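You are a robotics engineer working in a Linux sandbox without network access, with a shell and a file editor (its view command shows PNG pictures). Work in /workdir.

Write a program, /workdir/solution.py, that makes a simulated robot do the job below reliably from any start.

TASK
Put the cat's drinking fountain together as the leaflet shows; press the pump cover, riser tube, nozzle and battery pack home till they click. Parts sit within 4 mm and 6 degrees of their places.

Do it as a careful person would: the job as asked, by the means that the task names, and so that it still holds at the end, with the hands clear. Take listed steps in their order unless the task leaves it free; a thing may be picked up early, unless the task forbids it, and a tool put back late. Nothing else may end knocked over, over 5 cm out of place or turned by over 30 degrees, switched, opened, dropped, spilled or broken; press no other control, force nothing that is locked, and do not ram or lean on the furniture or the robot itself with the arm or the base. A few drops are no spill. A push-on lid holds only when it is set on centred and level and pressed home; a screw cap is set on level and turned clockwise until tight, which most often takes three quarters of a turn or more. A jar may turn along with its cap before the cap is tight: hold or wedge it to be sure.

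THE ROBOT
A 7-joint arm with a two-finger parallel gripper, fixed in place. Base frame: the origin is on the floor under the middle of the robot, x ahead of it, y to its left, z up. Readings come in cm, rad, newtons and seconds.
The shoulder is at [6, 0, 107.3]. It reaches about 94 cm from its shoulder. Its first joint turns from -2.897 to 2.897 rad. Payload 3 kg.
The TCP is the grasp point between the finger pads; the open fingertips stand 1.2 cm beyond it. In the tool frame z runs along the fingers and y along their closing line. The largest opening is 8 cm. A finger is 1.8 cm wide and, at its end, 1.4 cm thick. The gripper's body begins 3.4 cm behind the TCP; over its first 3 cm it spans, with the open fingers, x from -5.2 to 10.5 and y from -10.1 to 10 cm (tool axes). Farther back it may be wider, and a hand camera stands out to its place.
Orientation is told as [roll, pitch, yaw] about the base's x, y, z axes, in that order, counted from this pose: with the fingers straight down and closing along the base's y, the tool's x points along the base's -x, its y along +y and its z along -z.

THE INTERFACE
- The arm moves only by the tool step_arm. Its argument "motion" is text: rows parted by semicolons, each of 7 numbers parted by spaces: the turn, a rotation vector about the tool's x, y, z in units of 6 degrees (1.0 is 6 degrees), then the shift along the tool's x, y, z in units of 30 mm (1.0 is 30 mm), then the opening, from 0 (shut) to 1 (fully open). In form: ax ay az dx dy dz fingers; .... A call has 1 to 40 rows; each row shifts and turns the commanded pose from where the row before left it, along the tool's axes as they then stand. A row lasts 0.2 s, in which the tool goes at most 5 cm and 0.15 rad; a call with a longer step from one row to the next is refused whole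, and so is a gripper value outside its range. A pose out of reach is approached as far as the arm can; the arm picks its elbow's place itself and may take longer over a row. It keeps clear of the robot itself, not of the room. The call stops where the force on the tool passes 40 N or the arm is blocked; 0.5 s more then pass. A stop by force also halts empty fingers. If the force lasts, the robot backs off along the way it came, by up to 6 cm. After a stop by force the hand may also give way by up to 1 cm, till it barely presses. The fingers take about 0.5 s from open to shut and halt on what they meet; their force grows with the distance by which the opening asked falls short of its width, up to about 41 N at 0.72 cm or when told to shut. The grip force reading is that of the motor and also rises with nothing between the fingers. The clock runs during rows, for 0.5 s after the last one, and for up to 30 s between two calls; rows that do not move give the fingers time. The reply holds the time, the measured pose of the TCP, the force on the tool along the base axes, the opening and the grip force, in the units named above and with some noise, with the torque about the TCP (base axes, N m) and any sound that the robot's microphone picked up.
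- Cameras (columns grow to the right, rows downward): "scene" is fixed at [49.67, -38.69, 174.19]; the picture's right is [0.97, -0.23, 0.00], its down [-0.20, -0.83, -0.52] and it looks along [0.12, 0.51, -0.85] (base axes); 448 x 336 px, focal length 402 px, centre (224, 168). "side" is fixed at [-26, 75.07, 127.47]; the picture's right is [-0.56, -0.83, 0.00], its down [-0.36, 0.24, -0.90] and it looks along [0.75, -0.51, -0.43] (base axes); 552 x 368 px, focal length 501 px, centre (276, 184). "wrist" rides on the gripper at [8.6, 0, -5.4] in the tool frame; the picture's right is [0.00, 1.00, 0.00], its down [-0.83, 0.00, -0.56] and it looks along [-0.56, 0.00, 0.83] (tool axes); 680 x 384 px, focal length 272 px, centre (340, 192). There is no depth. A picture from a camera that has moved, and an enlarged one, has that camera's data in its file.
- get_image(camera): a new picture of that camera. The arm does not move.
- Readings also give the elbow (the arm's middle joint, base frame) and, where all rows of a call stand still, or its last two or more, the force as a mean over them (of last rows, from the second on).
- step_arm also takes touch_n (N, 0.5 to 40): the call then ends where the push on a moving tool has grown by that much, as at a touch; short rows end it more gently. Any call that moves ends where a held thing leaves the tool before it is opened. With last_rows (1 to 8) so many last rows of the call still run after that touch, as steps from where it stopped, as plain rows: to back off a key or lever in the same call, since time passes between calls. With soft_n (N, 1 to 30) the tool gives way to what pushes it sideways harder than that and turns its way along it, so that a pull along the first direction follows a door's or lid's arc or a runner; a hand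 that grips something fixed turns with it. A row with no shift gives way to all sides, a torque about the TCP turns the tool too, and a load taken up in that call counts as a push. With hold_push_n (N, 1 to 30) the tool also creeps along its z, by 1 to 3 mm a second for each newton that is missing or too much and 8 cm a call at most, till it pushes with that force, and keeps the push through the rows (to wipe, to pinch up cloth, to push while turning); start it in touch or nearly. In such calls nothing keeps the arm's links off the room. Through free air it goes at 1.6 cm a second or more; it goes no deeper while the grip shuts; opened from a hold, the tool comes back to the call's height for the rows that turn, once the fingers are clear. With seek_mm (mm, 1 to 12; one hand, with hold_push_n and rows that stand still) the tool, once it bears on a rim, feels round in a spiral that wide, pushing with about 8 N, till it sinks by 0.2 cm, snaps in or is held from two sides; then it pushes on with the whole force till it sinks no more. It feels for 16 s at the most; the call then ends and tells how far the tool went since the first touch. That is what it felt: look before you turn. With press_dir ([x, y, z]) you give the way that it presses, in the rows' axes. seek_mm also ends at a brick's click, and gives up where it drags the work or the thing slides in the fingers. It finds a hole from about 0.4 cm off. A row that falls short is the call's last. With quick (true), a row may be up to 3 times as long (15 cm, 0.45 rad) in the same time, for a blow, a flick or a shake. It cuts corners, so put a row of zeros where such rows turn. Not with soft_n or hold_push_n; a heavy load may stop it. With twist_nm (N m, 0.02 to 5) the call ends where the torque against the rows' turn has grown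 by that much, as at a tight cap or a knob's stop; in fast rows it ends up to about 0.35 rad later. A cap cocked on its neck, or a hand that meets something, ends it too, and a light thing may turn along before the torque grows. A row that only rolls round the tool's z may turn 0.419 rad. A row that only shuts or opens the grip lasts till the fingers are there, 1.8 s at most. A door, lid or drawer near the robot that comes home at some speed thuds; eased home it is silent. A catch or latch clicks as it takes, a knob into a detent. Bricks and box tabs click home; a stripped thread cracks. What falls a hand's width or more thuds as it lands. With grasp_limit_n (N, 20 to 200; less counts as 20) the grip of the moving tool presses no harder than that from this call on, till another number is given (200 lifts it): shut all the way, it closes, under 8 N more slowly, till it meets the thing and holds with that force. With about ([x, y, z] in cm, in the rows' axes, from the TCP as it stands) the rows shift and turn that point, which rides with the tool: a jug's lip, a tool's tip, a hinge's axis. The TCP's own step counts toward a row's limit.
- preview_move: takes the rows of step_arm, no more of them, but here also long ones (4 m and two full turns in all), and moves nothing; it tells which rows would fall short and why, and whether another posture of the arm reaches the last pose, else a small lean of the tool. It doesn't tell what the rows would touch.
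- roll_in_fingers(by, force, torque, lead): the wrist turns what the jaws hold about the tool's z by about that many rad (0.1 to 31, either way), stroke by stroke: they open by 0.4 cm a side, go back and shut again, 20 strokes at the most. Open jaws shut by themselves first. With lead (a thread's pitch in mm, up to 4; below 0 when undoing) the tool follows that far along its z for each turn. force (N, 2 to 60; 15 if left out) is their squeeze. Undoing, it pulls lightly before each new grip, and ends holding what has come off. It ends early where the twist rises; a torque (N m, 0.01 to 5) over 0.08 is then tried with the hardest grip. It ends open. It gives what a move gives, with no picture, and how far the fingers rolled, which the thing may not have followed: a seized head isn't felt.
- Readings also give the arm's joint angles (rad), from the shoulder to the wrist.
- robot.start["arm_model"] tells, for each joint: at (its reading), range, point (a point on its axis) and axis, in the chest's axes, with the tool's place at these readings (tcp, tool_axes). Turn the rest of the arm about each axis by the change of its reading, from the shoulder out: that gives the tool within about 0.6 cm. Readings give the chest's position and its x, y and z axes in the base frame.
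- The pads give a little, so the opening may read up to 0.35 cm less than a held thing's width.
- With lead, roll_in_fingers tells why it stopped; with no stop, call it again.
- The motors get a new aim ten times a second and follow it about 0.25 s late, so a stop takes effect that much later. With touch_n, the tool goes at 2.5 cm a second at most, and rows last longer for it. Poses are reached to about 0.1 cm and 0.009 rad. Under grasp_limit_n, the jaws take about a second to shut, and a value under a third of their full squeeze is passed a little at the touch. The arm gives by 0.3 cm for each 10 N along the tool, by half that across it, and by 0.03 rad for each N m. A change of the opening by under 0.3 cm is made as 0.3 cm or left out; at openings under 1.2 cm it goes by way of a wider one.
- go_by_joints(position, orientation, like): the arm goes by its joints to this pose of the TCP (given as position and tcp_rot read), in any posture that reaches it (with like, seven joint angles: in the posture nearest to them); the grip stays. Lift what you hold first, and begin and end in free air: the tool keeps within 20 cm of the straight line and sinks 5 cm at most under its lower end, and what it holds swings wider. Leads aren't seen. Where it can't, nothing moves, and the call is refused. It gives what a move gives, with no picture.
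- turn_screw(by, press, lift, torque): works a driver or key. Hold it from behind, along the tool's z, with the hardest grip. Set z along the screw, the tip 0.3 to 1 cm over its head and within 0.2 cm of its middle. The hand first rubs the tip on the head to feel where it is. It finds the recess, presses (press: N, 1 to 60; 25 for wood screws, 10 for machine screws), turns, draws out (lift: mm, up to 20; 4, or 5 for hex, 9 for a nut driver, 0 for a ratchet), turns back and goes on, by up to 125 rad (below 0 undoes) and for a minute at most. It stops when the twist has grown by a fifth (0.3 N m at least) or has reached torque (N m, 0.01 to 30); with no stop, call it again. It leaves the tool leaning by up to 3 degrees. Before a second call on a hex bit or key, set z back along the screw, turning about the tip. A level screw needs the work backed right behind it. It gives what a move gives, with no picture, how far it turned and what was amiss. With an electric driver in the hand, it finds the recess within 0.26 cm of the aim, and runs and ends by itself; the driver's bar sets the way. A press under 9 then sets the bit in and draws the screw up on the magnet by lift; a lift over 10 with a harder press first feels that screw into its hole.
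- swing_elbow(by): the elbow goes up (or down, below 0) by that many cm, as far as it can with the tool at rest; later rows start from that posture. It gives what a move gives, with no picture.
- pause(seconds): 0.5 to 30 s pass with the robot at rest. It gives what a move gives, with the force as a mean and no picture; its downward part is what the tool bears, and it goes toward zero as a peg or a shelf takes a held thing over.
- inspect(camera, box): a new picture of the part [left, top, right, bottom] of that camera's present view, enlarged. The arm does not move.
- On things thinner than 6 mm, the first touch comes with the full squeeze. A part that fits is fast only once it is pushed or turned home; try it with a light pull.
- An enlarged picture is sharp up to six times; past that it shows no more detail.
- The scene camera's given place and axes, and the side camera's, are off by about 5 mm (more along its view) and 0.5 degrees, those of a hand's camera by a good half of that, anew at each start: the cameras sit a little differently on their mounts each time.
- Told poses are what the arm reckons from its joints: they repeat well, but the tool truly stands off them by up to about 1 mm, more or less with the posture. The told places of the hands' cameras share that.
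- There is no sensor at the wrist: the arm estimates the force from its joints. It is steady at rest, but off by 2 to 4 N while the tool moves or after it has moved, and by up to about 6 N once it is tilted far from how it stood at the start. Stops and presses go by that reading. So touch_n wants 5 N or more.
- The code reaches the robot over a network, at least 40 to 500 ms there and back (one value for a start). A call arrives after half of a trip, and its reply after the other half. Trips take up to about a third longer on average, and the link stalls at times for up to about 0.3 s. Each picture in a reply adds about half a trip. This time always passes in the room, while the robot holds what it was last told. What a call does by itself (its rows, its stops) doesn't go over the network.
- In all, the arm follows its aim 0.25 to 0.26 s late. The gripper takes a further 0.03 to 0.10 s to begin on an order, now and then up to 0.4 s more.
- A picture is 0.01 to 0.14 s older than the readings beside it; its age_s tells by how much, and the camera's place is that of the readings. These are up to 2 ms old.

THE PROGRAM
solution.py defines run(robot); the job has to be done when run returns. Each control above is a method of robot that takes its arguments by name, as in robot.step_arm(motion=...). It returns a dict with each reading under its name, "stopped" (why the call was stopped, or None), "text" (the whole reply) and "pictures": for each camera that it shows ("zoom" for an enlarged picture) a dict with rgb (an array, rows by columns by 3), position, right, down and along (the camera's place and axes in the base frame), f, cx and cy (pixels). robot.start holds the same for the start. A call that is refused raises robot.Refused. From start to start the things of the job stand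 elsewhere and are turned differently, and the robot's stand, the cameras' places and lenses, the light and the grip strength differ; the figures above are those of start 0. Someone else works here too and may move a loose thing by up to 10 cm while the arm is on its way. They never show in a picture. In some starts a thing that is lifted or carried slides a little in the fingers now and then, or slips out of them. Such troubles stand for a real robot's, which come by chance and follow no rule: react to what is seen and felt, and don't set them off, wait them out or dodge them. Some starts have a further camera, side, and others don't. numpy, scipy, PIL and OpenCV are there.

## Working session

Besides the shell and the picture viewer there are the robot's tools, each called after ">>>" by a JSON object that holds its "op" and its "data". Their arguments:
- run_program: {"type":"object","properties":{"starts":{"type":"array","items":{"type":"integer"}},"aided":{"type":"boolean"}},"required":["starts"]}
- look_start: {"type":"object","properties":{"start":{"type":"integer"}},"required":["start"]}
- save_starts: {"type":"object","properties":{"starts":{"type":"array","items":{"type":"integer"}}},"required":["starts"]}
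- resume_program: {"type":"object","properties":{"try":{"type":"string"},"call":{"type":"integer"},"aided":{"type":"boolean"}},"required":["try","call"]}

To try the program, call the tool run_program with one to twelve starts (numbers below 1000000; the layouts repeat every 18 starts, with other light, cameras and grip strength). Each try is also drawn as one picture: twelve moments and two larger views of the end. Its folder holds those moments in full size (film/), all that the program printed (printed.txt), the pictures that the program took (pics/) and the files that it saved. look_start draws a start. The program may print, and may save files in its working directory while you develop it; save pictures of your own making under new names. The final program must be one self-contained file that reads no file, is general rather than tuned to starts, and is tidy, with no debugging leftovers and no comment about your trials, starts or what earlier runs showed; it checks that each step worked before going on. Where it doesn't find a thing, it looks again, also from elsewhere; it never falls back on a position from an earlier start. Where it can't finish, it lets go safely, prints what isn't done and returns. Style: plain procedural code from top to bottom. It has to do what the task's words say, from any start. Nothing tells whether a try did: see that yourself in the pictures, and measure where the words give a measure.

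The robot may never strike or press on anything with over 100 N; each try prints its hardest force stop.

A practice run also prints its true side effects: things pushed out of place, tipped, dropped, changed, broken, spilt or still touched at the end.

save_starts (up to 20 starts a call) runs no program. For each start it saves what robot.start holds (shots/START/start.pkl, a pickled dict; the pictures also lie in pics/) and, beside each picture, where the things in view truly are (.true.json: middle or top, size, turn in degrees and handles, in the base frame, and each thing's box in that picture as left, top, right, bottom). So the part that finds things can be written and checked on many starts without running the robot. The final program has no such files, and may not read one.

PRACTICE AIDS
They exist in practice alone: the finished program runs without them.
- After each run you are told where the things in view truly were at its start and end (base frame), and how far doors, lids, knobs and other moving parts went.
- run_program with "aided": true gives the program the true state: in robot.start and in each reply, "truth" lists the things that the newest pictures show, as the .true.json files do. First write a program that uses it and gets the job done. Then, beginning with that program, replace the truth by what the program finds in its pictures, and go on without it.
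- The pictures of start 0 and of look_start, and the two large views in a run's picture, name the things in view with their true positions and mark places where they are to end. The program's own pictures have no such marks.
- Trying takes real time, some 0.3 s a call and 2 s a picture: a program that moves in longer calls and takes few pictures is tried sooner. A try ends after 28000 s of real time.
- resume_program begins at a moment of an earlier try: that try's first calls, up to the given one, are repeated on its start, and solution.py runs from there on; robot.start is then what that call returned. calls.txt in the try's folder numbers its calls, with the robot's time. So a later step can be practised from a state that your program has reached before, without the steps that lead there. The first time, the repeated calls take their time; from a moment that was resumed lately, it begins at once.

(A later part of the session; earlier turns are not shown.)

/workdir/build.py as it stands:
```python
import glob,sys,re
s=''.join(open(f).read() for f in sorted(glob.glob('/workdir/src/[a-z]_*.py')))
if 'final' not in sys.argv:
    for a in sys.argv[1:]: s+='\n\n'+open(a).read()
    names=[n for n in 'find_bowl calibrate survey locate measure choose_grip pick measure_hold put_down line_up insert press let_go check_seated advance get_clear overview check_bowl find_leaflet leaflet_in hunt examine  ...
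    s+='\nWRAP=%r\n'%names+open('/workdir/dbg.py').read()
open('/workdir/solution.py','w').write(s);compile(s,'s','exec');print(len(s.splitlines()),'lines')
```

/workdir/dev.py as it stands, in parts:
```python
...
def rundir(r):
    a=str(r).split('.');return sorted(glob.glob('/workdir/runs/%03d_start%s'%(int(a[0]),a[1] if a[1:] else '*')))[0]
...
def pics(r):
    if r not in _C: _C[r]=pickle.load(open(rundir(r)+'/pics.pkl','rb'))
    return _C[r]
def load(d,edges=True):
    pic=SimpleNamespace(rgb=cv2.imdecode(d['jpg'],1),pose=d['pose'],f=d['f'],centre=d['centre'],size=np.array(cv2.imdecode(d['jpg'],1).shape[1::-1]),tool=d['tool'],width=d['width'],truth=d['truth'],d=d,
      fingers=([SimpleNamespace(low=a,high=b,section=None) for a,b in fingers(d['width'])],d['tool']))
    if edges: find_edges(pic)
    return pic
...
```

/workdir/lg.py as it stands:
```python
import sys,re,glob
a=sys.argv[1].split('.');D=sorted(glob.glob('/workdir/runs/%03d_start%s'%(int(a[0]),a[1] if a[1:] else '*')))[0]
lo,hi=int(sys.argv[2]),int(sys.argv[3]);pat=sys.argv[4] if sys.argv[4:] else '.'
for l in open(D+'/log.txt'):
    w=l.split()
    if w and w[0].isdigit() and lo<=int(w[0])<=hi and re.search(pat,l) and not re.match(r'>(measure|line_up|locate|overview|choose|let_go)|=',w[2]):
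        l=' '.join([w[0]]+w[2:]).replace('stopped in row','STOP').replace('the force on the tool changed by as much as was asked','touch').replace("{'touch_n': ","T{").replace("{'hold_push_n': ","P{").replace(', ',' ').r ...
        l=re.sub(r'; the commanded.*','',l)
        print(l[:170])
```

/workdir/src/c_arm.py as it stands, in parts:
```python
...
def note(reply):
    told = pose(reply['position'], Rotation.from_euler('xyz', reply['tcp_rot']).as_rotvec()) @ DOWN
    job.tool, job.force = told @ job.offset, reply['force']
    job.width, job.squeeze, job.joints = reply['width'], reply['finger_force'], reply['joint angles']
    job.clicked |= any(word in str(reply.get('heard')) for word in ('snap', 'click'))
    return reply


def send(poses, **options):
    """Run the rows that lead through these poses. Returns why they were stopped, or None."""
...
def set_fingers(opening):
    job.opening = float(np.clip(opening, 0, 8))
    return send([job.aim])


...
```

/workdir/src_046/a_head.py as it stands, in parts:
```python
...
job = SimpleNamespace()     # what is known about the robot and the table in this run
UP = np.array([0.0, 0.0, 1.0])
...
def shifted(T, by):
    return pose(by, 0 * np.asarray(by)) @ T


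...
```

View /workdir/runs/057_start3/film.png

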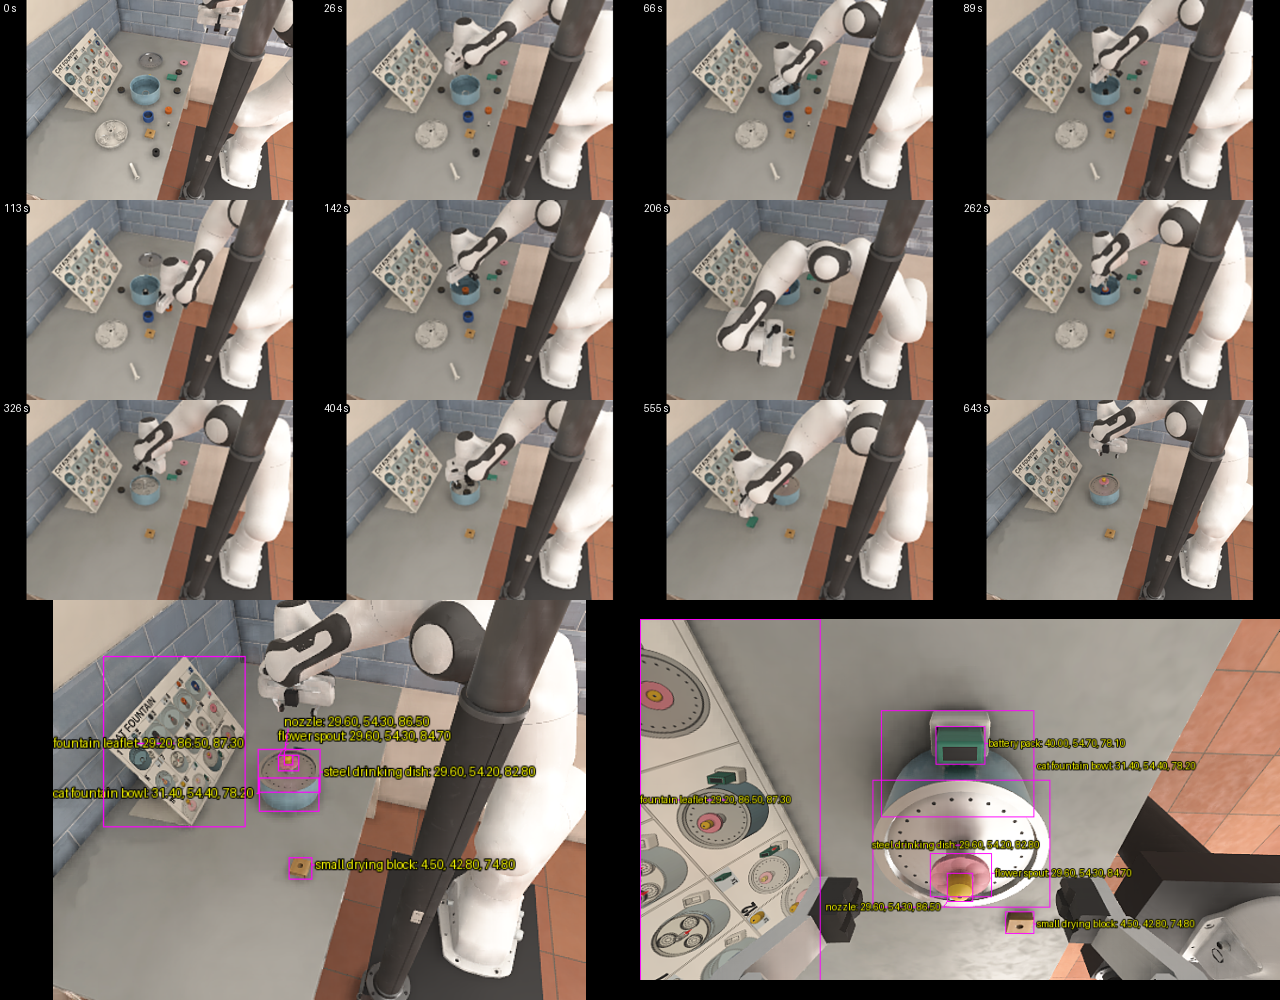

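```bash
cd /workdir && python3 - <<'E'
import pickle,numpy as np
P=pickle.load(open('runs/057_start3/pics.pkl','rb'))
last=None
for i,d in enumerate(P):
    t={x['name']:x for x in d.get('truth') or []}
    if 'cat fountain bowl' in t:
        s=(tuple(t['cat fountain bowl']['centre']),t['cat fountain bowl']['yaw'],t.get('filter basket',{}).get('yaw'))
        if s!=last and s[2] is not None: print(i,d['call'],d['where'],d['held'],s);last=s
E
python3 lg.py 57.3 326 345 | cut -c1-330; python3 lg.py 57.3 456 480 | cut -c1-330
```

```text
0 3 find_bowl/overview None ((31.6, 54.0, 78.2), 2.0, -178.0)
49 226 advance/insert/line_up/measure_hold basket ((31.6, 54.0, 78.2), 2.0, 122.0)
74 340 advance/check_seated None ((31.4, 54.4, 78.2), 2.0, 126.0)
103 483 advance/check_seated None ((31.4, 54.4, 78.2), 1.0, 126.0)
326 step 3 [62.31 61.79 78.61] [0.0 -0.447 0.782] F [1.0 -0.4 -3.4] w 2.92 36.7 Q 0.9 1.2 -0.1 1.1 0.0 0.4 0.0
326 >insert dish
328 step 3 [62.28 61.81 90.73] [-0.002 -0.449 0.782] F [0.7 -0.9 -1.6] w 2.92 35.7 Q 0.9 0.9 -0.1 1.2 0.0 0.5 0.1
329 step 9 [29.25 53.94 90.59] [-0.002 -0.45 1.092] F [0.2 0.5 -1.8] w 2.92 35.9 Q 1.3 0.3 -0.1 2.4 -0.1 0.0 0.2
330 step 1 T{8} [29.28 53.96 90.08] [-0.002 -0.452 1.091] F [0.6 -0.1 -1.9] w 2.92 36.1 Q 1.3 0.3 -0.1 2.4 -0.1 0.0 0.2
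331 fit#73 dish q0.70 d [-0.02 -0.01 -0.01] [0 -0.1 0 ] ERR [-0.13 -0.05 -0.04] tilt 0.3/0
332 step 1 [29.3 53.93 89.36] [-0.002 -0.45 1.091] F [0.3 0.4 -1.7] w 2.92 35.9 Q 1.3 0.3 -0.1 2.4 -0.1 0.0 0.2
332 >bring_home dish
333 step 28 T{6} [29.34 54.05 85.02] [-0.002 -0.45 1.091] F [0.4 -1.2 -0.1] w 2.92 36.0 STOP 26: touch
334 step 6 T{6} [29.36 53.98 85.0] [-0.002 -0.45 1.091] F [0.3 -0.8 0.4] w 2.92 35.6 STOP 4: touch
335 step 10 P{10 'seek_mm': 3} [29.39 53.89 83.87] [-0.002 -0.454 1.094] F [1.5 -0.8 -0.6] w 2.88 35.9 STOP 10: it sank and bears again or is held from two sides
336 step 1 [29.39 53.89 83.87] [-0.002 -0.452 1.095] F [1.2 -0.3 0.2] w 4.18 0.0 Q 1.3 0.5 -0.1 2.3 -0.1 -0.1 0.2
337 step 3 [29.41 53.9 86.39] [-0.002 -0.452 1.095] F [-0.4 -0.4 -1.2] w 4.18 0.0 Q 1.3 0.4 -0.1 2.4 -0.1 -0.1 0.2
338 step 2 [29.41 53.87 90.35] [-0.003 -0.452 1.095] F [0.8 -0.6 -1.0] w 4.18 0.1 Q 1.2 0.3 -0.1 2.4 -0.1 0.0 0.2
338 >check_seated dish
339 step 1 [29.42 53.89 90.38] [-0.002 -0.452 1.095] F [0.7 -0.5 -0.7] w 7.99 0.0 Q 1.2 0.3 -0.1 2.4 -0.1 0.0 0.2
340 fit#74 dish q0.73 d [ 0 0.1 -0.02] [ 0 0 0.] ERR [-0.11 -0.02 -0.03] tilt 0.0/0
340 fit#74 dish q0.70 d [ 0 0 -0.] [0 0 0.] ERR [-0.1 -0.02 -0.01] tilt 0.0/0
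340 >confirm flower
342 step 10 [63.9 37.91 93.9] [0.009 0.312 0.576] F [-0.4 0.4 -0.3] w 7.99 0.1 Q 0.7 0.8 -0.2 1.1 0.1 1.5 -0.1
344 fit#76 flower q0.66 d [ 0.07 -0.05 0 ] [ 0 0 -0.] ERR [0.02 -0.05 -0.08] tilt 0.0/0
344 >advance flower
345 grip True ([65.02 38.45 75.77 0.0 -0.0 0.0 -0.05] (7.0 5.5))
345 >pick flower
456 step 6 T{7} [-6.58 38.01 79.78] [0.0 0.0 1.888] F [-0.4 0.1 -0.6] w 5.51 0.1 Q 1.6 0.2 0.2 2.7 -0.2 0.2 0.2
457 step 1 [-6.57 38.01 79.79] [0.0 0.0 1.888] F [-1.0 0.0 -0.8] w 3.96 36.5 Q 1.6 0.2 0.2 2.7 -0.2 0.2 0.2
458 step 3 [-6.63 37.95 82.29] [0.0 0.0 1.888] F [0.2 0.3 -1.7] w 3.96 36.0 Q 1.6 0.1 0.3 2.7 -0.1 0.3 0.1
458 >insert battery
460 step 4 [-6.62 38.0 95.07] [-0.003 0.002 1.887] F [0.6 0.0 -2.1] w 3.96 35.9 Q 1.6 -0.3 0.3 2.7 0.1 0.7 -0.1
461 step 13 [40.26 54.35 95.14] [0.0 0.0 -3.093] F [-0.5 0.2 0.2] w 3.96 36.0 Q 1.1 0.4 -0.1 1.8 0.0 0.9 -2.2
462 step 21 T{8} [40.28 54.36 84.91] [0.0 -0.002 -3.094] F [-0.3 0.0 -0.7] w 3.96 36.0 Q 1.1 0.6 -0.1 1.9 0.1 0.7 -2.2
463 fit#100 battery q0.67 d [-0.03 0 0.04] [ 0 1.5 -0.2] ERR [-0.16 0.08 -0.11] tilt 1.4/0
463 fit#100 holder q0.64 d [-0.28 0.24 0 ] [0 0 -0.4]
464 step 1 [40.19 54.6 84.23] [0.0 -0.028 -3.103] F [-0.1 0.6 -1.2] w 3.96 36.3 Q 1.1 0.6 -0.1 1.8 0.1 0.7 -2.2
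465 fit#101 battery q0.71 d [-0.06 0 -0.03] [ 0 -0.9 -0.2] ERR [-0.22 0.1 0.0] tilt 1.1/2
465 fit#101 holder q0.67 d [0.08 0.07 0 ] [0 0 0.1]
466 step 1 [40.23 54.62 84.19] [0.003 -0.009 -3.103] F [-0.5 1.3 -0.9] w 3.96 36.0 Q 1.1 0.6 -0.1 1.8 0.1 0.7 -2.2
467 fit#102 battery q0.73 d [ 0.01 0 -0.02] [-0.1 -0.2 0.1] ERR [-0.13 0.03 0.01] tilt 0.2/1
467 fit#102 holder q0.65 d [-0.06 -0.05 0 ] [ 0 0 -0.2]
468 step 1 [40.12 54.62 84.16] [0.003 -0.01 -3.103] F [-0.3 0.6 -1.1] w 3.96 36.4 Q 1.1 0.6 -0.1 1.8 0.1 0.7 -2.2
468 >bring_home battery
469 step 17 T{6} [40.05 54.63 82.58] [-0.003 -0.01 -3.103] F [0.3 1.6 -0.8] w 3.96 36.1 STOP 10: touch
470 step 9 T{6} [40.1 54.65 82.57] [0.0 -0.011 -3.101] F [-1.1 0.5 -0.2] w 3.96 35.8 STOP 3: touch
471 step 10 P{10 'seek_mm': 3} [40.02 54.69 81.62] [-0.004 -0.007 -3.096] F [-1.0 1.0 0.8] w 3.96 35.8 STOP 10: it sank and bears again or is held from two sides
472 step 10 P{12} [40.03 54.71 81.59] [0.0 -0.008 -3.096] F [-3.7 -3.3 12.5] w 3.96 36.1 Q 1.1 0.6 -0.1 1.8 0.1 0.7 -2.2
473 step 10 P{17} [40.01 54.72 81.53] [-0.002 -0.005 -3.096] F [-2.4 -4.0 15.9] w 3.96 35.7 Q 1.1 0.6 -0.1 1.8 0.1 0.7 -2.2
474 step 10 P{22} [40.0 54.74 80.79] [0.002 -0.004 -3.097] F [-4.7 -3.6 21.0] w 3.96 36.6 snap Q 1.1 0.7 -0.1 1.8 0.1 0.7 -2.2
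475 step 1 [39.99 54.73 80.79] [0.002 0.0 -3.098] F [-1.9 0.7 9.7] w 3.96 36.0 Q 1.1 0.7 -0.0 1.8 0.1 0.6 -2.2
476 step 1 [39.98 54.73 80.79] [0.0 0.0 -3.098] F [-0.7 2.5 5.9] w 3.96 36.4 Q 1.1 0.7 -0.0 1.8 0.0 0.6 -2.2
477 step 1 [39.98 54.72 80.79] [0.0 0.001 -3.098] F [0.3 4.0 1.9] w 3.96 36.2 Q 1.1 0.7 -0.0 1.8 0.0 0.6 -2.2
478 step 1 [39.98 54.71 80.78] [0.0 0.001 -3.098] F [-0.7 0.7 -0.2] w 5.26 0.0 Q 1.1 0.7 -0.0 1.8 0.0 0.6 -2.2
479 step 3 [39.94 54.63 83.09] [0.002 -0.007 -3.098] F [0.4 1.1 -1.4] w 5.26 0.1 Q 1.1 0.6 -0.0 1.8 0.0 0.7 -2.2
480 step 1 [40.05 54.67 83.36] [0.0 0.002 -3.098] F [0.2 0.2 -1.7] w 5.26 0.0 Q 1.1 0.6 -0.0 1.8 0.0 0.7 -2.2
```

```bash
cd /workdir && python3 lg.py 57.5 150 250 | cut -c1-170 | grep -v "fit#"
```

```text
151 >advance riser
151 grip True None
152 grip False ([4.83 47.39 75.61 0.0 -0.0 0.0 1.27] (np.float64(4.627725895332289) 1.4))
152 >pick riser
153 step 11 [4.8 47.43 82.92] [0.0 0.002 2.871] F [1.4 -1.4 1.3] w 4.6 0.0 Q 1.1 0.3 0.5 2.5 -0.3 0.4 -1.0
154 step 1 [4.82 47.39 80.55] [0.0 0.0 2.867] F [1.1 0.0 0.1] w 4.6 0.0 Q 1.1 0.4 0.4 2.5 -0.4 0.4 -1.0
156 step 1 [4.86 47.39 78.58] [0.0 0.002 2.867] F [1.2 -0.9 -0.8] w 4.6 0.1 Q 1.2 0.4 0.4 2.4 -0.4 0.3 -1.0
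157 step 7 T{7} [4.8 47.38 75.53] [0.0 0.0 2.867] F [1.5 0.3 0.4] w 4.6 0.0 Q 1.2 0.5 0.3 2.4 -0.5 0.3 -0.9
158 step 1 [4.91 47.4 75.54] [0.0 0.002 2.866] F [1.8 -0.1 0.1] w 1.3 23.9 Q 1.2 0.5 0.3 2.4 -0.5 0.3 -0.9
159 step 3 [4.91 47.4 78.03] [0.002 0.002 2.866] F [0.7 -1.8 -1.6] w 1.3 23.7 Q 1.2 0.4 0.3 2.4 -0.5 0.3 -0.9
160 step 2 [4.9 47.38 82.0] [0.0 0.0 2.866] F [0.8 -0.3 -0.3] w 1.3 24.1 Q 1.1 0.3 0.5 2.5 -0.4 0.4 -1.0
161 >put_down
163 step 6 [-16.98 39.54 79.23] [0.0 -0.002 2.105] F [2.8 0.0 -0.8] w 1.3 24.1 Q 1.7 0.4 0.3 2.5 -0.3 0.3 0.2
164 step 2 T{8} [-17.0 39.52 78.63] [0.0 0.0 2.098] F [1.1 -0.8 -1.1] w 1.3 24.1 Q 1.8 0.4 0.3 2.5 -0.4 0.3 0.3
166 step 5 T{6} [-17.04 39.61 76.6] [0.002 0.009 2.098] F [1.4 -0.4 0.2] w 1.3 24.4 Q 1.8 0.4 0.2 2.5 -0.4 0.3 0.3
167 step 9 T{6} [-17.04 39.58 75.54] [0.002 0.007 2.099] F [1.6 -1.3 0.6] w 1.3 23.8 STOP 9: touch
168 step 2 T{6} [-17.04 39.59 75.54] [0.002 0.007 2.098] F [2.5 -2.8 4.6] w 1.3 24.4 STOP 2: touch
169 step 1 [-17.04 39.58 75.54] [0.002 0.007 2.098] F [1.7 -0.7 1.1] w 2.6 0.2 Q 1.8 0.5 0.2 2.5 -0.4 0.2 0.3
170 step 3 [-17.0 39.58 78.05] [0.002 0.007 2.098] F [0.3 -2.0 -0.2] w 2.6 0.0 Q 1.8 0.4 0.3 2.5 -0.4 0.3 0.3
171 step 2 [-17.01 39.61 82.04] [0.002 0.007 2.098] F [1.4 -0.8 -1.3] w 2.6 0.1 Q 1.7 0.3 0.4 2.5 -0.3 0.4 0.2
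171 >examine riser
173 step 12 [-21.09 37.01 89.11] [0.0 -0.003 0.595] F [0.0 -0.4 -0.5] w 7.98 0.0 Q 0.8 0.3 1.3 2.5 -0.5 0.6 2.0
175 step 13 [-21.15 37.07 110.07] [0.0 -0.002 2.199] F [2.6 -0.4 -0.2] w 7.98 0.0 Q 0.4 0.8 2.0 2.3 -0.7 1.4 0.6
176 go_by_joints [22.25 47.31 110.11] [0.002 -0.002 1.241] None Q [1.182 -0.166 0.056 2.18 0.012 1.126 -0.01]
177 preview would fall short: row 5 6 7 (row 5: the arm would meet the robot's body; short by 3.6 cm and 0.07 rad; another posture of the arm reaches the last pose)
178 preview would fall short: row 5 6 7 (row 5: the arm would meet the robot's body; short by 4.7 cm and 0.07 rad; another posture of the arm reaches the last pose)
179 preview would fall short: row 5 6 7 (row 5: the arm would meet the robot's body; short by 2.2 cm and 0.07 rad; another posture of the arm reaches the last pose)
180 preview would fall short: row 5 6 7 (row 5: the arm would meet the robot's body; short by 3.5 cm and 0.07 rad; another posture of the arm reaches the last pose)
181 preview would fall short: row 5 6 7 (row 5: the arm would meet the robot's body; short by 3.5 cm and 0.07 rad; another posture of the arm reaches the last pose)
182 preview would fall short: row 4 5 6 (row 4: the arm would meet the robot's body; short by 4.2 cm and 0.052 rad; another posture of the arm reaches the last pose)
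183 preview would fall short: row 5 6 7 (row 5: the arm would meet the robot's body; short by 2.8 cm and 0.07 rad; another posture of the arm reaches the last pose)
184 preview would fall short: row 5 6 7 (row 5: the arm would meet the robot's body; short by 5.7 cm and 0.087 rad; another posture of the arm reaches the last pose)
185 preview would fall short: row 5 6 7 (row 5: the arm would meet the robot's body; short by 2.5 cm and 0.07 rad; another posture of the arm reaches the last pose)
187 step 12 [-16.74 39.22 89.73] [-0.002 0.281 2.098] F [0.9 -1.3 -1.0] w 7.98 0.1 Q 1.6 0.2 0.5 2.3 -0.1 0.9 0.1
190 step 14 [-13.48 42.62 89.07] [0.004 0.002 -2.483] F [-0.7 -2.3 1.1] w 7.98 0.0 Q 1.4 0.1 0.6 2.5 -0.1 0.6 -1.7
191 >pose_in riser
191 >advance riser
192 grip True ([-16.04 37.78 75.56 0.0 -0.25 0.0 0.0] (np.float64(3.0999999999999996) 1.4))
192 >pick riser
193 step 14 [-15.79 38.23 81.22] [-0.032 -0.227 2.236] F [0.9 -1.0 -0.8] w 3.09 0.0 STOP 14: the arm was blocked (arm near the robot's body)
193 ! the arm was stopped: STOP 14: the arm was blocked (arm near the robot's body)
193 ! the arm was stopped: STOP 14: the arm was blocked (arm near the robot's body)
193 >get_clear
194 step 1 [-15.84 38.23 81.23] [-0.032 -0.227 2.238] F [0.3 -1.1 -0.8] w 4.11 0.0 Q 1.9 0.3 0.0 2.7 -0.6 -0.0 0.3
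195 step 4 [-15.79 38.23 86.2] [-0.032 -0.226 2.238] F [0.3 -0.2 -0.6] w 4.11 0.1 Q 1.0 0.2 0.9 2.7 -0.7 0.1 0.3
195 >check_bowl
197 step 12 [19.75 55.9 107.22] [0.0 0.449 1.335] F [0.9 -2.3 0.3] w 8.01 0.1 Q 0.6 0.6 1.0 1.5 -0.4 1.8 0.3
198 >examine riser
200 step 13 [-21.04 37.05 89.14] [-0.002 -0.003 0.602] F [1.7 0.6 -0.1] w 8.01 0.1 Q 0.8 0.3 1.3 2.5 -0.5 0.6 2.0
202 step 13 [-21.01 37.11 110.13] [-0.002 0.003 2.204] F [2.0 -0.9 0.4] w 8.01 0.1 Q 0.4 0.8 2.0 2.3 -0.7 1.4 0.6
203 go_by_joints [22.29 47.23 110.09] [0.002 -0.002 1.239] None Q [1.185 -0.166 0.051 2.182 0.012 1.124 -0.009]
204 preview would fall short: row 5 6 7 (row 5: the arm would meet the robot's body; short by 3.6 cm and 0.07 rad; another posture of the arm reaches the last pose)
205 preview would fall short: row 5 6 7 (row 5: the arm would meet the robot's body; short by 4.7 cm and 0.07 rad; another posture of the arm reaches the last pose)
206 preview would fall short: row 5 6 7 (row 5: the arm would meet the robot's body; short by 2.2 cm and 0.07 rad; another posture of the arm reaches the last pose)
207 preview would fall short: row 5 6 7 (row 5: the arm would meet the robot's body; short by 3.5 cm and 0.07 rad; another posture of the arm reaches the last pose)
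208 preview would fall short: row 5 6 7 (row 5: the arm would meet the robot's body; short by 3.5 cm and 0.07 rad; another posture of the arm reaches the last pose)
209 preview would fall short: row 5 6 7 (row 5: the arm would meet the robot's body; short by 2.8 cm and 0.035 rad; another posture of the arm reaches the last pose)
210 preview would fall short: row 5 6 7 (row 5: the arm would meet the robot's body; short by 2.9 cm and 0.087 rad; another posture of the arm reaches the last pose)
211 preview would fall short: row 5 6 7 (row 5: the arm would meet the robot's body; short by 5.7 cm and 0.087 rad; another posture of the arm reaches the last pose)
212 preview would fall short: row 5 6 7 (row 5: the arm would meet the robot's body; short by 2.5 cm and 0.07 rad; another posture of the arm reaches the last pose)
214 step 12 [-16.78 39.22 89.92] [0.0 0.279 2.101] F [1.0 -1.8 -1.2] w 8.01 0.0 Q 1.6 0.2 0.5 2.3 -0.1 0.9 0.1
217 step 14 [-13.52 42.71 89.07] [0.005 0.0 -2.478] F [1.3 -1.1 -0.1] w 8.01 0.1 Q 1.4 0.1 0.6 2.5 -0.1 0.6 -1.7
218 >pose_in riser
218 >advance riser
219 grip True ([-16.04 37.87 75.51 -0.0 -0.15 0.0 -0.0] (np.float64(3.0999999999999996) 1.4))
219 >pick riser
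220 step 14 [-16.04 37.9 80.51] [0.0 -0.147 2.094] F [1.7 -1.1 0.4] w 3.09 0.0 Q 1.7 0.3 0.2 2.6 -0.6 0.1 0.4
222 step 1 [-16.0 37.87 78.47] [0.0 -0.148 2.103] F [2.2 -1.4 0.5] w 3.09 0.2 Q 1.8 0.4 0.1 2.6 -0.6 0.0 0.5
223 step 6 T{7} [-16.01 37.92 75.5] [0.0 -0.148 2.103] F [0.7 -0.5 0.4] w 3.09 0.1 Q 2.0 0.5 -0.0 2.6 -0.7 -0.0 0.6
224 step 1 [-16.01 37.91 75.51] [0.0 -0.148 2.103] F [0.3 -0.8 0.4] w 1.3 23.4 Q 2.0 0.5 -0.0 2.6 -0.7 -0.0 0.6
225 step 3 [-16.01 37.87 77.96] [0.0 -0.148 2.103] F [0.4 -1.3 -0.9] w 1.3 24.4 Q 1.9 0.4 0.1 2.6 -0.7 0.0 0.5
226 step 2 [-16.07 37.83 81.98] [0.0 -0.147 2.103] F [0.7 -1.0 -1.1] w 1.3 24.3 Q 1.6 0.2 0.4 2.7 -0.6 0.1 0.4
227 >put_down
229 step 1 [-16.06 37.88 82.17] [0.0 -0.148 2.105] F [0.8 -1.0 -1.1] w 1.3 24.1 Q 1.6 0.2 0.4 2.7 -0.5 0.1 0.4
230 step 13 [-20.43 38.41 83.01] [-0.049 1.498 2.124] F [2.7 -2.1 1.2] w 1.3 23.7 Q 1.9 1.2 0.4 1.1 -0.2 2.4 0.2
231 step 1 T{8} [-20.4 38.38 82.88] [-0.049 1.498 2.124] F [2.8 -1.8 1.2] w 1.3 23.6 Q 1.9 1.2 0.4 1.1 -0.2 2.4 0.2
233 step 5 T{6} [-20.47 38.41 80.91] [-0.052 1.496 2.121] F [1.6 -1.3 -0.9] w 1.3 23.3 Q 1.9 1.3 0.4 1.1 -0.2 2.4 0.2
234 step 9 T{6} [-20.47 38.38 79.85] [-0.049 1.495 2.124] F [2.4 -1.7 0.1] w 1.3 24.0 STOP 9: touch
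235 step 2 T{6} [-20.47 38.38 79.85] [-0.049 1.495 2.124] F [2.2 -1.2 -0.2] w 1.3 24.2 STOP 2: touch
236 step 1 [-20.47 38.38 79.84] [-0.049 1.496 2.122] F [2.4 -1.3 -0.7] w 2.6 0.1 Q 1.9 1.3 0.4 1.1 -0.2 2.4 0.2
237 step 3 [-20.44 38.42 82.34] [-0.045 1.495 2.126] F [2.1 -3.2 1.3] w 2.6 0.2 Q 1.9 1.2 0.4 1.1 -0.2 2.4 0.2
238 step 2 [-20.48 38.43 86.32] [-0.049 1.496 2.124] F [3.5 -1.9 0.2] w 2.6 0.1 Q 1.9 1.1 0.4 1.2 -0.2 2.4 0.3
238 >examine riser
239 preview would fall short: row 9 10 11 (row 9: the arm would meet the robot's body; short by 0.2 cm and 0.052 rad; another posture of the arm reaches the last pose)
241 step 14 [-21.83 33.46 91.86] [0.002 -0.005 1.176] F [0.2 0.3 -0.4] w 8.01 0.0 Q 0.6 0.9 1.6 2.5 -1.1 1.1 1.9
243 step 9 [-21.79 33.45 110.11] [0.005 -0.004 2.274] F [-0.3 0.2 -0.2] w 8.01 0.0 Q 0.6 1.2 2.1 2.3 -1.0 1.7 0.8
244 go_by_joints [22.2 47.35 110.1] [0.002 -0.002 1.243] None Q [1.138 -0.164 0.098 2.178 0.019 1.126 -0.017]
245 preview would fall short: row 5 6 7 (row 5: the arm would meet the robot's body; short by 6.1 cm and 0.14 rad; another posture of the arm reaches the last pose)
246 preview would fall short: row 5 6 7 (row 5: the arm would meet the robot's body; short by 7.8 cm and 0.105 rad; another posture of the arm reaches the last pose)
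247 preview would fall short: row 6 7 8 (row 6: the arm would meet the robot's body; short by 4.2 cm and 0.122 rad; another posture of the arm reaches the last pose)
248 preview would fall short: row 5 6 7 (row 5: the arm would meet the robot's body; short by 4.7 cm and 0.105 rad; another posture of the arm reaches the last pose)
249 preview would fall short: row 5 6 7 (row 5: the arm would meet the robot's body; short by 5.9 cm and 0.14 rad; another posture of the arm reaches the last pose)
250 preview would fall short: row 5 6 7 (row 5: the arm would meet the robot's body; short by 4.9 cm and 0.07 rad; another posture of the arm reaches the last pose)
```

```bash
cd /workdir && cat > bw.py <<'E'
exec(open('/workdir/dev.py').read())
for r in sys.argv[1:]:
    P=pickle.load(open(rundir(r)+'/pics.pkl','rb'));last=[None,None]
    for i,d in enumerate(P):
        t={x['name']:x for x in d.get('truth') or []}
        s=list(last)
        if 'cat fountain bowl' in t: s[0]=(tuple(t['cat fountain bowl']['centre'][:2]),t['cat fountain bowl']['yaw'])
        if 'filter basket' in t: s[1]=t['filter basket']['yaw']
        if s!=last: print(r,i,d['call'],d['where'],d['held'],s);last=s
E
python3 bw.py 57.3 57.2 57.0 57.7; python3 lg.py 57.2 352 368 | cut -c1-200
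```

```text
57.3 0 3 find_bowl/overview None [((31.6, 54.0), 2.0), -178.0]
57.3 49 226 advance/insert/line_up/measure_hold basket [((31.6, 54.0), 2.0), 122.0]
57.3 74 340 advance/check_seated None [((31.4, 54.4), 2.0), 126.0]
57.3 103 483 advance/check_seated None [((31.4, 54.4), 1.0), 126.0]
57.2 0 3 find_bowl/overview None [((49.9, -24.4), -90.0), 90.0]
57.2 59 258 advance/insert/line_up/measure_hold basket [((49.9, -24.4), -90.0), 30.0]
57.2 83 367 advance/check_seated None [((49.9, -24.5), -91.0), 30.0]
57.0 0 3 find_bowl/overview None [((59.8, 24.8), -45.0), 44.0]
57.0 76 326 advance/insert/line_up/measure_hold basket [((59.8, 24.8), -45.0), -45.0]
57.0 77 333 advance/check_seated None [((59.8, 24.8), -45.0), -43.0]
57.0 97 433 advance/check_seated None [((59.8, 24.8), -45.0), -44.0]
57.7 0 3 find_bowl/overview None [((55.2, 36.5), 177.0), 174.0]
57.7 48 224 advance/insert/line_up/measure_hold basket [((55.2, 36.5), 177.0), 176.0]
352 step 7 T{7} [48.94 -51.07 75.97] [-0.003 -0.005 -0.785] F [-1.6 -1.9 0.5] w 4.46 0.1 Q -0.4 0.9 -0.6 1.7 0.7 0.8 -0.5
353 step 1 [48.95 -51.06 75.97] [-0.003 -0.005 -0.785] F [-1.5 -2.0 0.3] w 2.89 25.8 Q -0.4 0.9 -0.6 1.7 0.7 0.8 -0.5
354 step 3 [48.9 -51.09 78.49] [-0.003 -0.003 -0.785] F [-1.4 -1.2 -2.8] w 2.89 26.0 Q -0.3 0.9 -0.6 1.7 0.7 0.8 -0.5
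354 >insert dish
356 step 3 [48.94 -50.98 90.33] [-0.006 -0.003 -0.784] F [-1.7 0.1 -1.0] w 2.89 26.0 Q -0.3 0.7 -0.7 1.7 0.5 0.9 -0.4
357 step 8 [49.91 -22.75 90.33] [-0.002 -0.009 -0.529] F [-1.4 -2.0 -1.1] w 2.89 25.7 Q 0.4 0.2 -0.8 2.4 0.2 0.6 -0.1
358 step 1 T{8} [49.92 -22.76 89.92] [-0.002 -0.009 -0.529] F [-1.3 -1.4 -0.1] w 2.89 26.1 Q 0.4 0.2 -0.8 2.4 0.2 0.6 -0.1
359 fit#82 dish q0.84 d [-0.01 0.01 0.01] [-0.2 0 0 ] ERR [-0.03 0.01 -0.02] tilt 0.2/0
360 step 1 [49.88 -22.61 89.25] [-0.003 -0.009 -0.527] F [-1.8 -1.4 -1.0] w 2.89 25.8 Q 0.4 0.2 -0.8 2.4 0.3 0.6 -0.1
360 >bring_home dish
361 step 28 T{6} [49.94 -22.54 83.63] [0.002 -0.007 -0.527] F [-1.9 -2.5 -0.1] w 2.91 25.9 STOP 28: the force on the tool passed its limit at 40 N (the readings are from 
362 step 1 T{6} [49.91 -22.69 83.77] [0.002 -0.007 -0.527] F [-1.4 -1.4 -0.7] w 2.91 26.1 Q 0.2 0.4 -0.7 2.4 0.5 0.5 -0.3
363 step 1 [49.91 -22.69 83.78] [0.002 -0.007 -0.527] F [-1.6 -1.6 0.9] w 4.21 0.0 Q 0.2 0.4 -0.7 2.4 0.5 0.5 -0.3
364 step 3 [49.86 -22.69 86.19] [0.002 -0.007 -0.525] F [-0.4 -1.3 -0.1] w 4.21 0.1 Q 0.3 0.3 -0.7 2.4 0.4 0.5 -0.2
365 step 2 [49.85 -22.67 90.33] [0.002 -0.007 -0.525] F [-2.0 -1.0 -1.2] w 4.21 0.1 Q 0.4 0.2 -0.8 2.4 0.2 0.6 -0.1
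365 >check_seated dish
366 step 1 [49.85 -22.68 90.33] [-0.007 -0.01 -0.527] F [-2.2 -1.4 -1.0] w 8.0 0.1 Q 0.4 0.2 -0.8 2.4 0.2 0.6 -0.1
367 fit#83 dish q0.87 d [ 0.1 -0.07 -0.02] [0 0 0.] ERR [-0.08 0.03 -0.03] tilt 0.0/0
367 fit#83 dish q0.84 d [0 0 -0.] [0 0 0.] ERR [-0.08 0.03 -0.01] tilt 0.0/0
367 >confirm flower
```

```bash
cd /workdir && python3 lg.py 57.3 220 332 "fit#.* (basket|riser)" | cut -c1-200; python3 - <<'E'
import pickle,numpy as np
P=pickle.load(open('/workdir/runs/057_start3/pics.pkl','rb'))
for i in (49,50,51,56,57,62,63,68,69,72,73,74):
    d=P[i];t={x['name']:x for x in d.get('truth') or []}
    print(i,d['where'][-25:],[(k,T[:3,3].round(2).tolist()) for k,T,f in d['things'] if k in('bowl','basket','riser') and T is not None],t.get('filter basket',{}).get('centre'),t.get('steel drinking dish',{}).get('centre'))
E
```

```text
226 fit#49 basket q0.68 d [-0.07 0.01 -0.01] [-0.2 0.1 0 ] ERR [-0.06 -0.06 -0.04] tilt 0.3/0
233 fit#50 basket q0.66 d [-0.01 0.03 0 ] [ 0.1 0 0.3] ERR [-0.06 -0.08 -0.02] tilt 0.1/0
233 fit#50 basket q0.66 d [0 0 0.] [ 0 0 0.] ERR [-0.06 -0.07 -0.03] tilt 0.0/0
252 fit#54 basket q0.52 d [-0.05 -0.09 0 ] [ 0 0 -0.7] ERR [-0.12 -0.16 -0.03] tilt 0.0/0
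254 fit#55 basket q0.54 d [-0.02 -0.01 0 ] [0 0 0.7] ERR [-0.14 -0.18 -0.03] tilt 0.0/0
277 fit#60 basket q0.59 d [0.09 0.2 0 ] [0 0 -0.7] ERR [-0.05 0.03 -0.03] tilt 0.0/0
279 fit#61 basket q0.55 d [ 0.04 -0.02 0 ] [0 0 0.6] ERR [-0.01 0.01 -0.03] tilt 0.0/0
303 fit#66 basket q0.57 d [-0.26 -0.05 0 ] [ 0 0 -0.5] ERR [-0.17 0.06 -0.03] tilt 0.0/0
305 fit#67 basket q0.58 d [-0.03 0.02 0 ] [ 0 0 0.2] ERR [-0.2 0.08 -0.03] tilt 0.0/0
307 fit#68 basket q0.58 d [-0.01 0 0 ] [ 0 0 0.2] ERR [-0.21 0.08 -0.03] tilt 0.0/0
49 sert/line_up/measure_hold [('bowl', [29.79, 54.08, 73.97]), ('riser', [29.74, 53.99, 78.9]), ('basket', [-0.95, 61.12, 73.97])] [29.8, 54.1, 89.6] [62.6, 61.9, 75.1]
50 advance/check_seated [('bowl', [29.79, 54.08, 73.97]), ('riser', [29.74, 53.99, 78.9]), ('basket', [29.74, 53.99, 79.37])] [29.8, 54.1, 81.1] [62.6, 61.9, 75.1]
51 locate/confirm/overview [('bowl', [29.79, 54.08, 73.97]), ('riser', [29.74, 53.99, 78.9]), ('basket', [29.74, 54.03, 79.37])] [29.8, 54.1, 81.1] [62.6, 61.9, 75.1]
56 advance/check_seated [('bowl', [29.79, 54.08, 73.97]), ('riser', [29.74, 53.99, 78.9]), ('basket', [29.66, 53.92, 79.37])] [29.8, 54.1, 81.1] [62.6, 61.9, 75.1]
57 locate/confirm/overview [('bowl', [29.79, 54.08, 73.97]), ('riser', [29.74, 53.99, 78.9]), ('basket', [29.66, 53.92, 79.37])] [29.8, 54.1, 81.1] [62.6, 61.9, 75.1]
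62 advance/check_seated [('bowl', [29.79, 54.08, 73.97]), ('riser', [29.74, 53.99, 78.9]), ('basket', [29.79, 54.11, 79.37])] [29.7, 54.0, 81.1] [62.6, 61.9, 75.1]
63 locate/confirm/overview [('bowl', [29.79, 54.08, 73.97]), ('riser', [29.74, 53.99, 78.9]), ('basket', [29.79, 54.11, 79.37])] [29.7, 54.0, 81.1] [62.6, 61.9, 75.1]
68 sert/line_up/measure_hold [('bowl', [29.79, 54.08, 73.97]), ('riser', [29.74, 53.99, 78.9]), ('basket', [29.5, 54.08, 79.37])] [29.7, 54.0, 81.1] [62.6, 61.9, 75.1]
69 advance/check_seated [('bowl', [29.79, 54.08, 73.97]), ('riser', [29.74, 53.99, 78.9]), ('basket', [29.49, 54.08, 79.37])] [29.8, 54.0, 81.1] [62.6, 61.9, 75.1]
72 advance/pick/measure [('bowl', [29.79, 54.08, 73.97]), ('riser', [29.74, 53.99, 78.9]), ('basket', [29.49, 54.08, 79.37])] [29.8, 54.0, 81.1] [62.6, 61.9, 75.1]
73 sert/line_up/measure_hold [('bowl', [29.79, 54.08, 73.97]), ('riser', [29.74, 53.99, 78.9]), ('basket', [29.49, 54.08, 79.37])] [29.8, 54.0, 81.1] [29.6, 54.1, 89.0]
74 advance/check_seated [('bowl', [29.79, 54.08, 73.97]), ('riser', [29.74, 53.99, 78.9]), ('basket', [29.49, 54.08, 79.37])] [29.6, 54.2, 81.1] [29.6, 54.2, 82.8]
```

```bash
cd /workdir && python3 lg.py 57.6 140 285 | grep -vE "preview|>pose_in|>check_bowl|>overview" | sed -e 's/ Q .*//' | cut -c1-150 | awk '!/step [0-9]+ \[.* w (7\.9|8\.0)/'
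```

```text
140 step 3 [27.61 50.43 82.57] [-0.003 0.017 1.126] F [1.2 -0.9 -1.5] w 2.13 0.1
141 step 2 [27.63 50.42 86.51] [-0.003 0.017 1.126] F [-0.8 -0.4 -1.6] w 2.13 0.0
141 >check_seated cover
143 fit#38 cover q0.78 d [-0.03 0.01 -0.15] [ 0.1 -0.2 0 ] ERR [-0.03 0.12 -0.08] tilt 0.3/0
143 fit#38 cover q0.52 d [-0.02 -0.07 0 ] [ 0 0 -0.] ERR [-0.05 0.06 0.08] tilt 0.0/0
143 >confirm sleeve
147 fit#40 sleeve q0.84 d [ 0.11 0.07 0 ] [ 0 0 -0.] ERR [-0.0 -0.03 0.03] tilt 0.0/0
147 >advance sleeve
148 grip True ([-0.6 45.57 77.63 -0.0 -0.0 0.0 0.12] (7.1 5.6))
148 >pick sleeve
149 step 4 [-0.7 45.51 82.66] [0.002 0.005 1.836] F [0.0 -1.3 1.2] w 7.08 0.0
150 fit#41 sleeve q0.74 d [-0.05 -0.01 0 ] [ 0 0 -0.] ERR [-0.05 -0.04 0.03] tilt 0.0/0
151 step 1 [-0.69 45.5 80.62] [0.002 0.004 1.836] F [0.8 -0.4 0.8] w 7.08 0.2
152 step 7 T{7} [-0.7 45.52 77.64] [0.002 0.004 1.836] F [-0.4 -1.1 0.2] w 7.08 0.0
153 step 1 [-0.7 45.5 77.65] [0.002 0.004 1.828] F [-0.2 -1.0 0.4] w 4.77 0.0
154 step 1 [-0.7 45.51 77.65] [0.002 0.004 1.828] F [-0.3 -1.0 0.5] w 4.77 0.0
155 step 1 [-0.7 45.5 77.65] [0.002 0.004 1.828] F [-0.2 -1.1 0.4] w 4.77 0.0
156 step 1 [-0.7 45.5 77.65] [0.002 0.004 1.828] F [-0.4 -1.1 0.3] w 4.77 0.1
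156 ! the fingers missed it
156 ! the fingers missed it
156 >get_clear
157 step 1 [-0.7 45.5 77.65] [0.002 0.004 1.828] F [-0.3 -1.1 0.3] w 5.78 0.0
158 step 4 [-0.64 45.46 82.62] [0.002 0.004 1.828] F [-0.8 0.1 -1.1] w 5.78 0.0
162 fit#42 bowl q0.66 d [ 0.01 -0.09 0 ] [ 0 0 0.] ERR [-0.07 -0.04 0.03] tilt 0.0/0
162 >examine sleeve
171 fit#45 sleeve q0.11 d [0.79 0.24 2.1 ] [-72. 23.6 137.4] ERR [3.13 -3.57 1.37] tilt 56.5/0
171 >hunt sleeve
180 >colour_peaks sleeve
180 peaks [[-3.65 50.56 74.73]
180 >examine sleeve
189 fit#51 sleeve q0.82 d [-0.07 -0.13 -0.02] [ 0.1 -0.1 103.2] ERR [-0.08 0.01 0.01] tilt 0.1/0
189 >advance sleeve
190 grip True ([-4.28 50.12 77.63 -0.0 -0.0 0.0 -0.23] (7.1 5.6))
190 >pick sleeve
191 step 15 [-4.35 50.09 82.67] [0.0 0.002 1.533] F [0.5 -1.7 0.5] w 7.08 0.1
192 fit#52 sleeve q0.69 d [-0.02 0.02 0 ] [ 0 0 -0.] ERR [-0.1 0.04 0.03] tilt 0.0/0
193 step 1 [-4.33 50.17 80.63] [0.0 0.0 1.538] F [-0.7 -0.8 0.8] w 7.08 0.0
194 step 7 T{7} [-4.4 50.17 77.66] [0.0 0.0 1.538] F [0.4 -1.4 2.1] w 7.08 0.1
195 step 1 [-4.36 50.16 77.66] [0.002 0.0 1.538] F [0.9 -1.1 1.9] w 4.63 3.3 STOP 1: the held thing left the tool
196 step 3 [-4.34 50.11 80.16] [0.002 -0.002 1.538] F [1.2 -0.7 -0.9] w 4.76 0.0
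197 step 1 [-4.34 50.12 80.17] [0.002 -0.002 1.538] F [1.2 -0.4 -0.8] w 4.76 0.0
198 step 1 [-4.34 50.12 80.16] [0.002 -0.002 1.538] F [1.2 -0.5 -0.8] w 4.76 0.0
199 step 1 [-4.34 50.12 80.17] [0.002 -0.002 1.538] F [1.3 -0.6 -0.9] w 4.76 0.0
199 ! it slipped out of the fingers
199 >get_clear
200 step 1 [-4.34 50.12 80.17] [0.002 -0.002 1.538] F [1.2 -0.6 -0.8] w 5.75 0.1
201 step 4 [-4.36 50.12 85.14] [0.002 -0.002 1.538] F [-2.5 -0.1 0.3] w 5.75 0.0
205 fit#53 bowl q0.65 d [0 -0.11 0 ] [ 0 0 0.] ERR [-0.09 -0.06 0.03] tilt 0.0/0
205 >hunt sleeve
214 >colour_peaks sleeve
214 peaks [[-3.8 50.6 74.73]
214 >examine sleeve
223 fit#59 sleeve q0.72 d [ 0.14 0.08 0 ] [ 0.1 -0.2 103. ] ERR [-0.02 -0.03 0.03] tilt 0.2/0
223 >advance sleeve
224 grip True ([-4.32 50.08 77.63 -0.0 -0.0 0.0 -0.24] (7.1 5.6))
224 >pick sleeve
225 step 15 [-4.36 50.11 82.7] [0.002 0.002 1.534] F [1.3 -1.2 0.9] w 7.06 0.1
226 fit#60 sleeve q0.72 d [-0.05 -0.01 0 ] [ 0 0 -0.] ERR [-0.08 -0.03 0.03] tilt 0.0/0
227 step 1 [-4.45 50.01 80.65] [0.004 0.002 1.538] F [-0.6 -0.1 -0.8] w 7.06 0.0
228 step 7 T{7} [-4.42 50.12 77.67] [-0.003 -0.003 1.538] F [0.0 -0.2 0.4] w 7.06 0.1
229 step 1 [-4.41 50.1 77.7] [-0.003 -0.003 1.538] F [-0.2 -0.2 1.1] w 4.61 3.2 STOP 1: the held thing left the tool
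230 step 3 [-4.42 49.99 80.18] [-0.003 -0.005 1.538] F [-0.9 0.7 -0.6] w 4.76 0.1
231 step 1 [-4.41 49.99 80.18] [-0.003 -0.005 1.538] F [-1.0 0.6 -0.5] w 4.76 0.0
232 step 1 [-4.42 49.99 80.18] [-0.003 -0.005 1.538] F [-0.9 0.7 -0.6] w 4.76 0.0
233 step 1 [-4.42 49.99 80.18] [-0.003 -0.005 1.538] F [-0.9 0.7 -0.6] w 4.76 0.2
233 ! it slipped out of the fingers
233 >get_clear
234 step 1 [-4.41 49.99 80.18] [-0.003 -0.005 1.538] F [-0.8 0.7 -0.5] w 5.75 0.0
235 step 4 [-4.45 50.01 85.26] [-0.004 -0.007 1.538] F [0.3 -1.1 -0.6] w 5.75 0.1
239 fit#61 bowl q0.68 d [ 0.01 -0.08 0 ] [ 0 0 0.] ERR [-0.07 -0.03 0.03] tilt 0.0/0
239 >hunt sleeve
248 >colour_peaks sleeve
248 peaks [[-4.38 51.48 74.73]
248 >examine sleeve
257 fit#67 sleeve q0.81 d [-0.11 -0.1 0 ] [ 0 -0.1 154.7] ERR [-0.02 -0.05 0.03] tilt 0.1/0
257 >advance sleeve
258 grip True ([-4.82 51.15 77.63 0.0 -0.0 0.0 1.44] (7.1 5.6))
258 >pick sleeve
259 step 2 [-4.82 51.08 82.64] [0.0 0.005 -3.061] F [-1.0 -1.5 0.6] w 7.06 0.1
260 fit#68 sleeve q0.78 d [ 0 -0.05 0 ] [0 0 0.] ERR [-0.02 -0.1 0.03] tilt 0.0/0
261 step 1 [-4.77 51.07 80.57] [0.0 0.003 -3.056] F [-0.2 -0.6 -0.5] w 7.06 0.0
262 step 6 T{7} [-4.78 51.1 77.56] [0.0 0.003 -3.058] F [-0.1 0.2 1.0] w 7.06 0.1
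263 step 1 [-4.82 51.13 77.62] [0.0 -0.003 -3.065] F [-0.2 -0.2 -0.6] w 4.86 2.9
264 step 3 [-4.79 51.12 80.14] [0.0 -0.003 -3.065] F [-1.0 -0.6 0.4] w 4.84 1.9
264 >insert sleeve
266 step 2 [-4.78 51.06 88.03] [-0.002 -0.003 -3.065] F [-1.1 -1.3 -0.9] w 4.84 1.8
267 step 19 [27.68 50.34 87.94] [0.002 -0.002 0.864] F [0.4 -0.1 0.1] w 4.84 1.6
268 step 8 T{8} [27.67 50.35 83.96] [0.002 -0.002 0.866] F [-0.1 -0.2 1.0] w 4.84 1.9
269 fit#69 sleeve q0.80 d [ 0.13 0 -0.04] [-0.1 0.4 0 ] ERR [-0.11 -0.05 0.17] tilt 0.4/0
269 fit#69 cover q0.82 d [-0.04 -0.01 0 ] [ 0 0 0.] ERR [-0.09 0.04 0.08] tilt 0.0/0
270 step 1 [27.69 50.34 83.2] [0.002 -0.012 0.866] F [-1.1 -0.3 0.1] w 4.84 1.6
270 >bring_home sleeve
271 step 21 T{6} [27.64 50.37 82.28] [-0.002 -0.01 0.865] F [0.8 -0.5 -0.1] w 5.38 24.3 STOP 7: touch
272 step 16 T{6} [27.74 50.44 79.16] [-0.002 -0.01 0.865] F [-0.5 -0.6 0.2] w 5.49 23.8
273 step 1 [27.73 50.43 79.17] [-0.002 -0.01 0.865] F [-0.4 -0.8 0.4] w 6.79 0.1
274 step 3 [27.72 50.41 81.72] [-0.002 -0.01 0.865] F [-0.3 -0.9 -1.4] w 6.79 0.1
275 step 2 [27.64 50.41 85.66] [-0.002 -0.01 0.865] F [0.1 -1.9 -0.3] w 6.79 0.1
275 >check_seated sleeve
277 fit#70 sleeve q0.93 d [0.06 0.06 0.06] [ 0.2 0 0 ] ERR [-0.03 -0.0 0.09] tilt 0.2/0
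277 fit#70 sleeve q0.79 d [0.02 0.01 0 ] [0 0 0.] ERR [-0.01 0.01 0.03] tilt 0.0/0
277 >confirm riser
282 fit#72 riser q0.73 d [ 0.11 -0.05 0 ] [ 0 0 -0.2] ERR [0.02 -0.01 0.07] tilt 94.0/94
282 fit#72 riser q0.50 d [ 0.08 -0.13 0 ] [ 0 0 0.4] ERR [-0.02 -0.08 0.07] tilt 94.0/94
282 >advance riser
283 grip True ([7.72 58.64 75.45 -0.07 -0.13 0.0 -0.49] (np.float64(3.0999999999999996) 1.4))
283 >pick riser
284 step 6 [7.78 58.74 80.43] [0.004 -0.152 1.05] F [-0.2 -0.6 0.6] w 3.14 0.1
285 fit#73 riser q0.71 d [-0.05 -0.01 0 ] [ 0 0 0.] ERR [-0.03 -0.02 0.07] tilt 94.0/94
285 fit#73 riser q0.38 d [ 0.08 0.12 0 ] [ 0 0 0.8] ERR [0.05 0.13 0.07] tilt 94.0/94
```

```bash
cd /workdir && cat > x_sl.py <<'E'
def run(robot):
    job.robot, job.offset, job.mount_error, job.clicked = robot, np.eye(4), np.eye(4), False
    note(robot.start);job.aim, job.opening, job.held,job.hold,job.leaflet,job.things,job.table = job.tool, 7.1, None,None,None,[],74
    job.shoulder=np.array([6,0,107.3])
    def T():
        t=robot.get_image(camera='wrist')['truth'];return [(x['centre'],x['tilt']) for x in t if x['name'] in('foam sleeve',)]
    for seq in ([4.8],)*6+([5.9,5.3,4.8],)*6+([4.4],)*4:
        out=[]
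        for o in seq+seq[-1:]*3:
            st=set_fingers(o);out.append('%.2f/%.1f%s'%(job.width,job.squeeze,'!' if st else ''))
        send([shifted(job.aim,0.5*UP)]);out.append('up %.1f'%job.squeeze);send([shifted(job.aim,-0.5*UP)])
        print(seq,' '.join(out))
        set_fingers(7.1);send([job.aim]*5)
    print(T())
E
python3 build.py x_sl.py
```

```text
1742 lines
```

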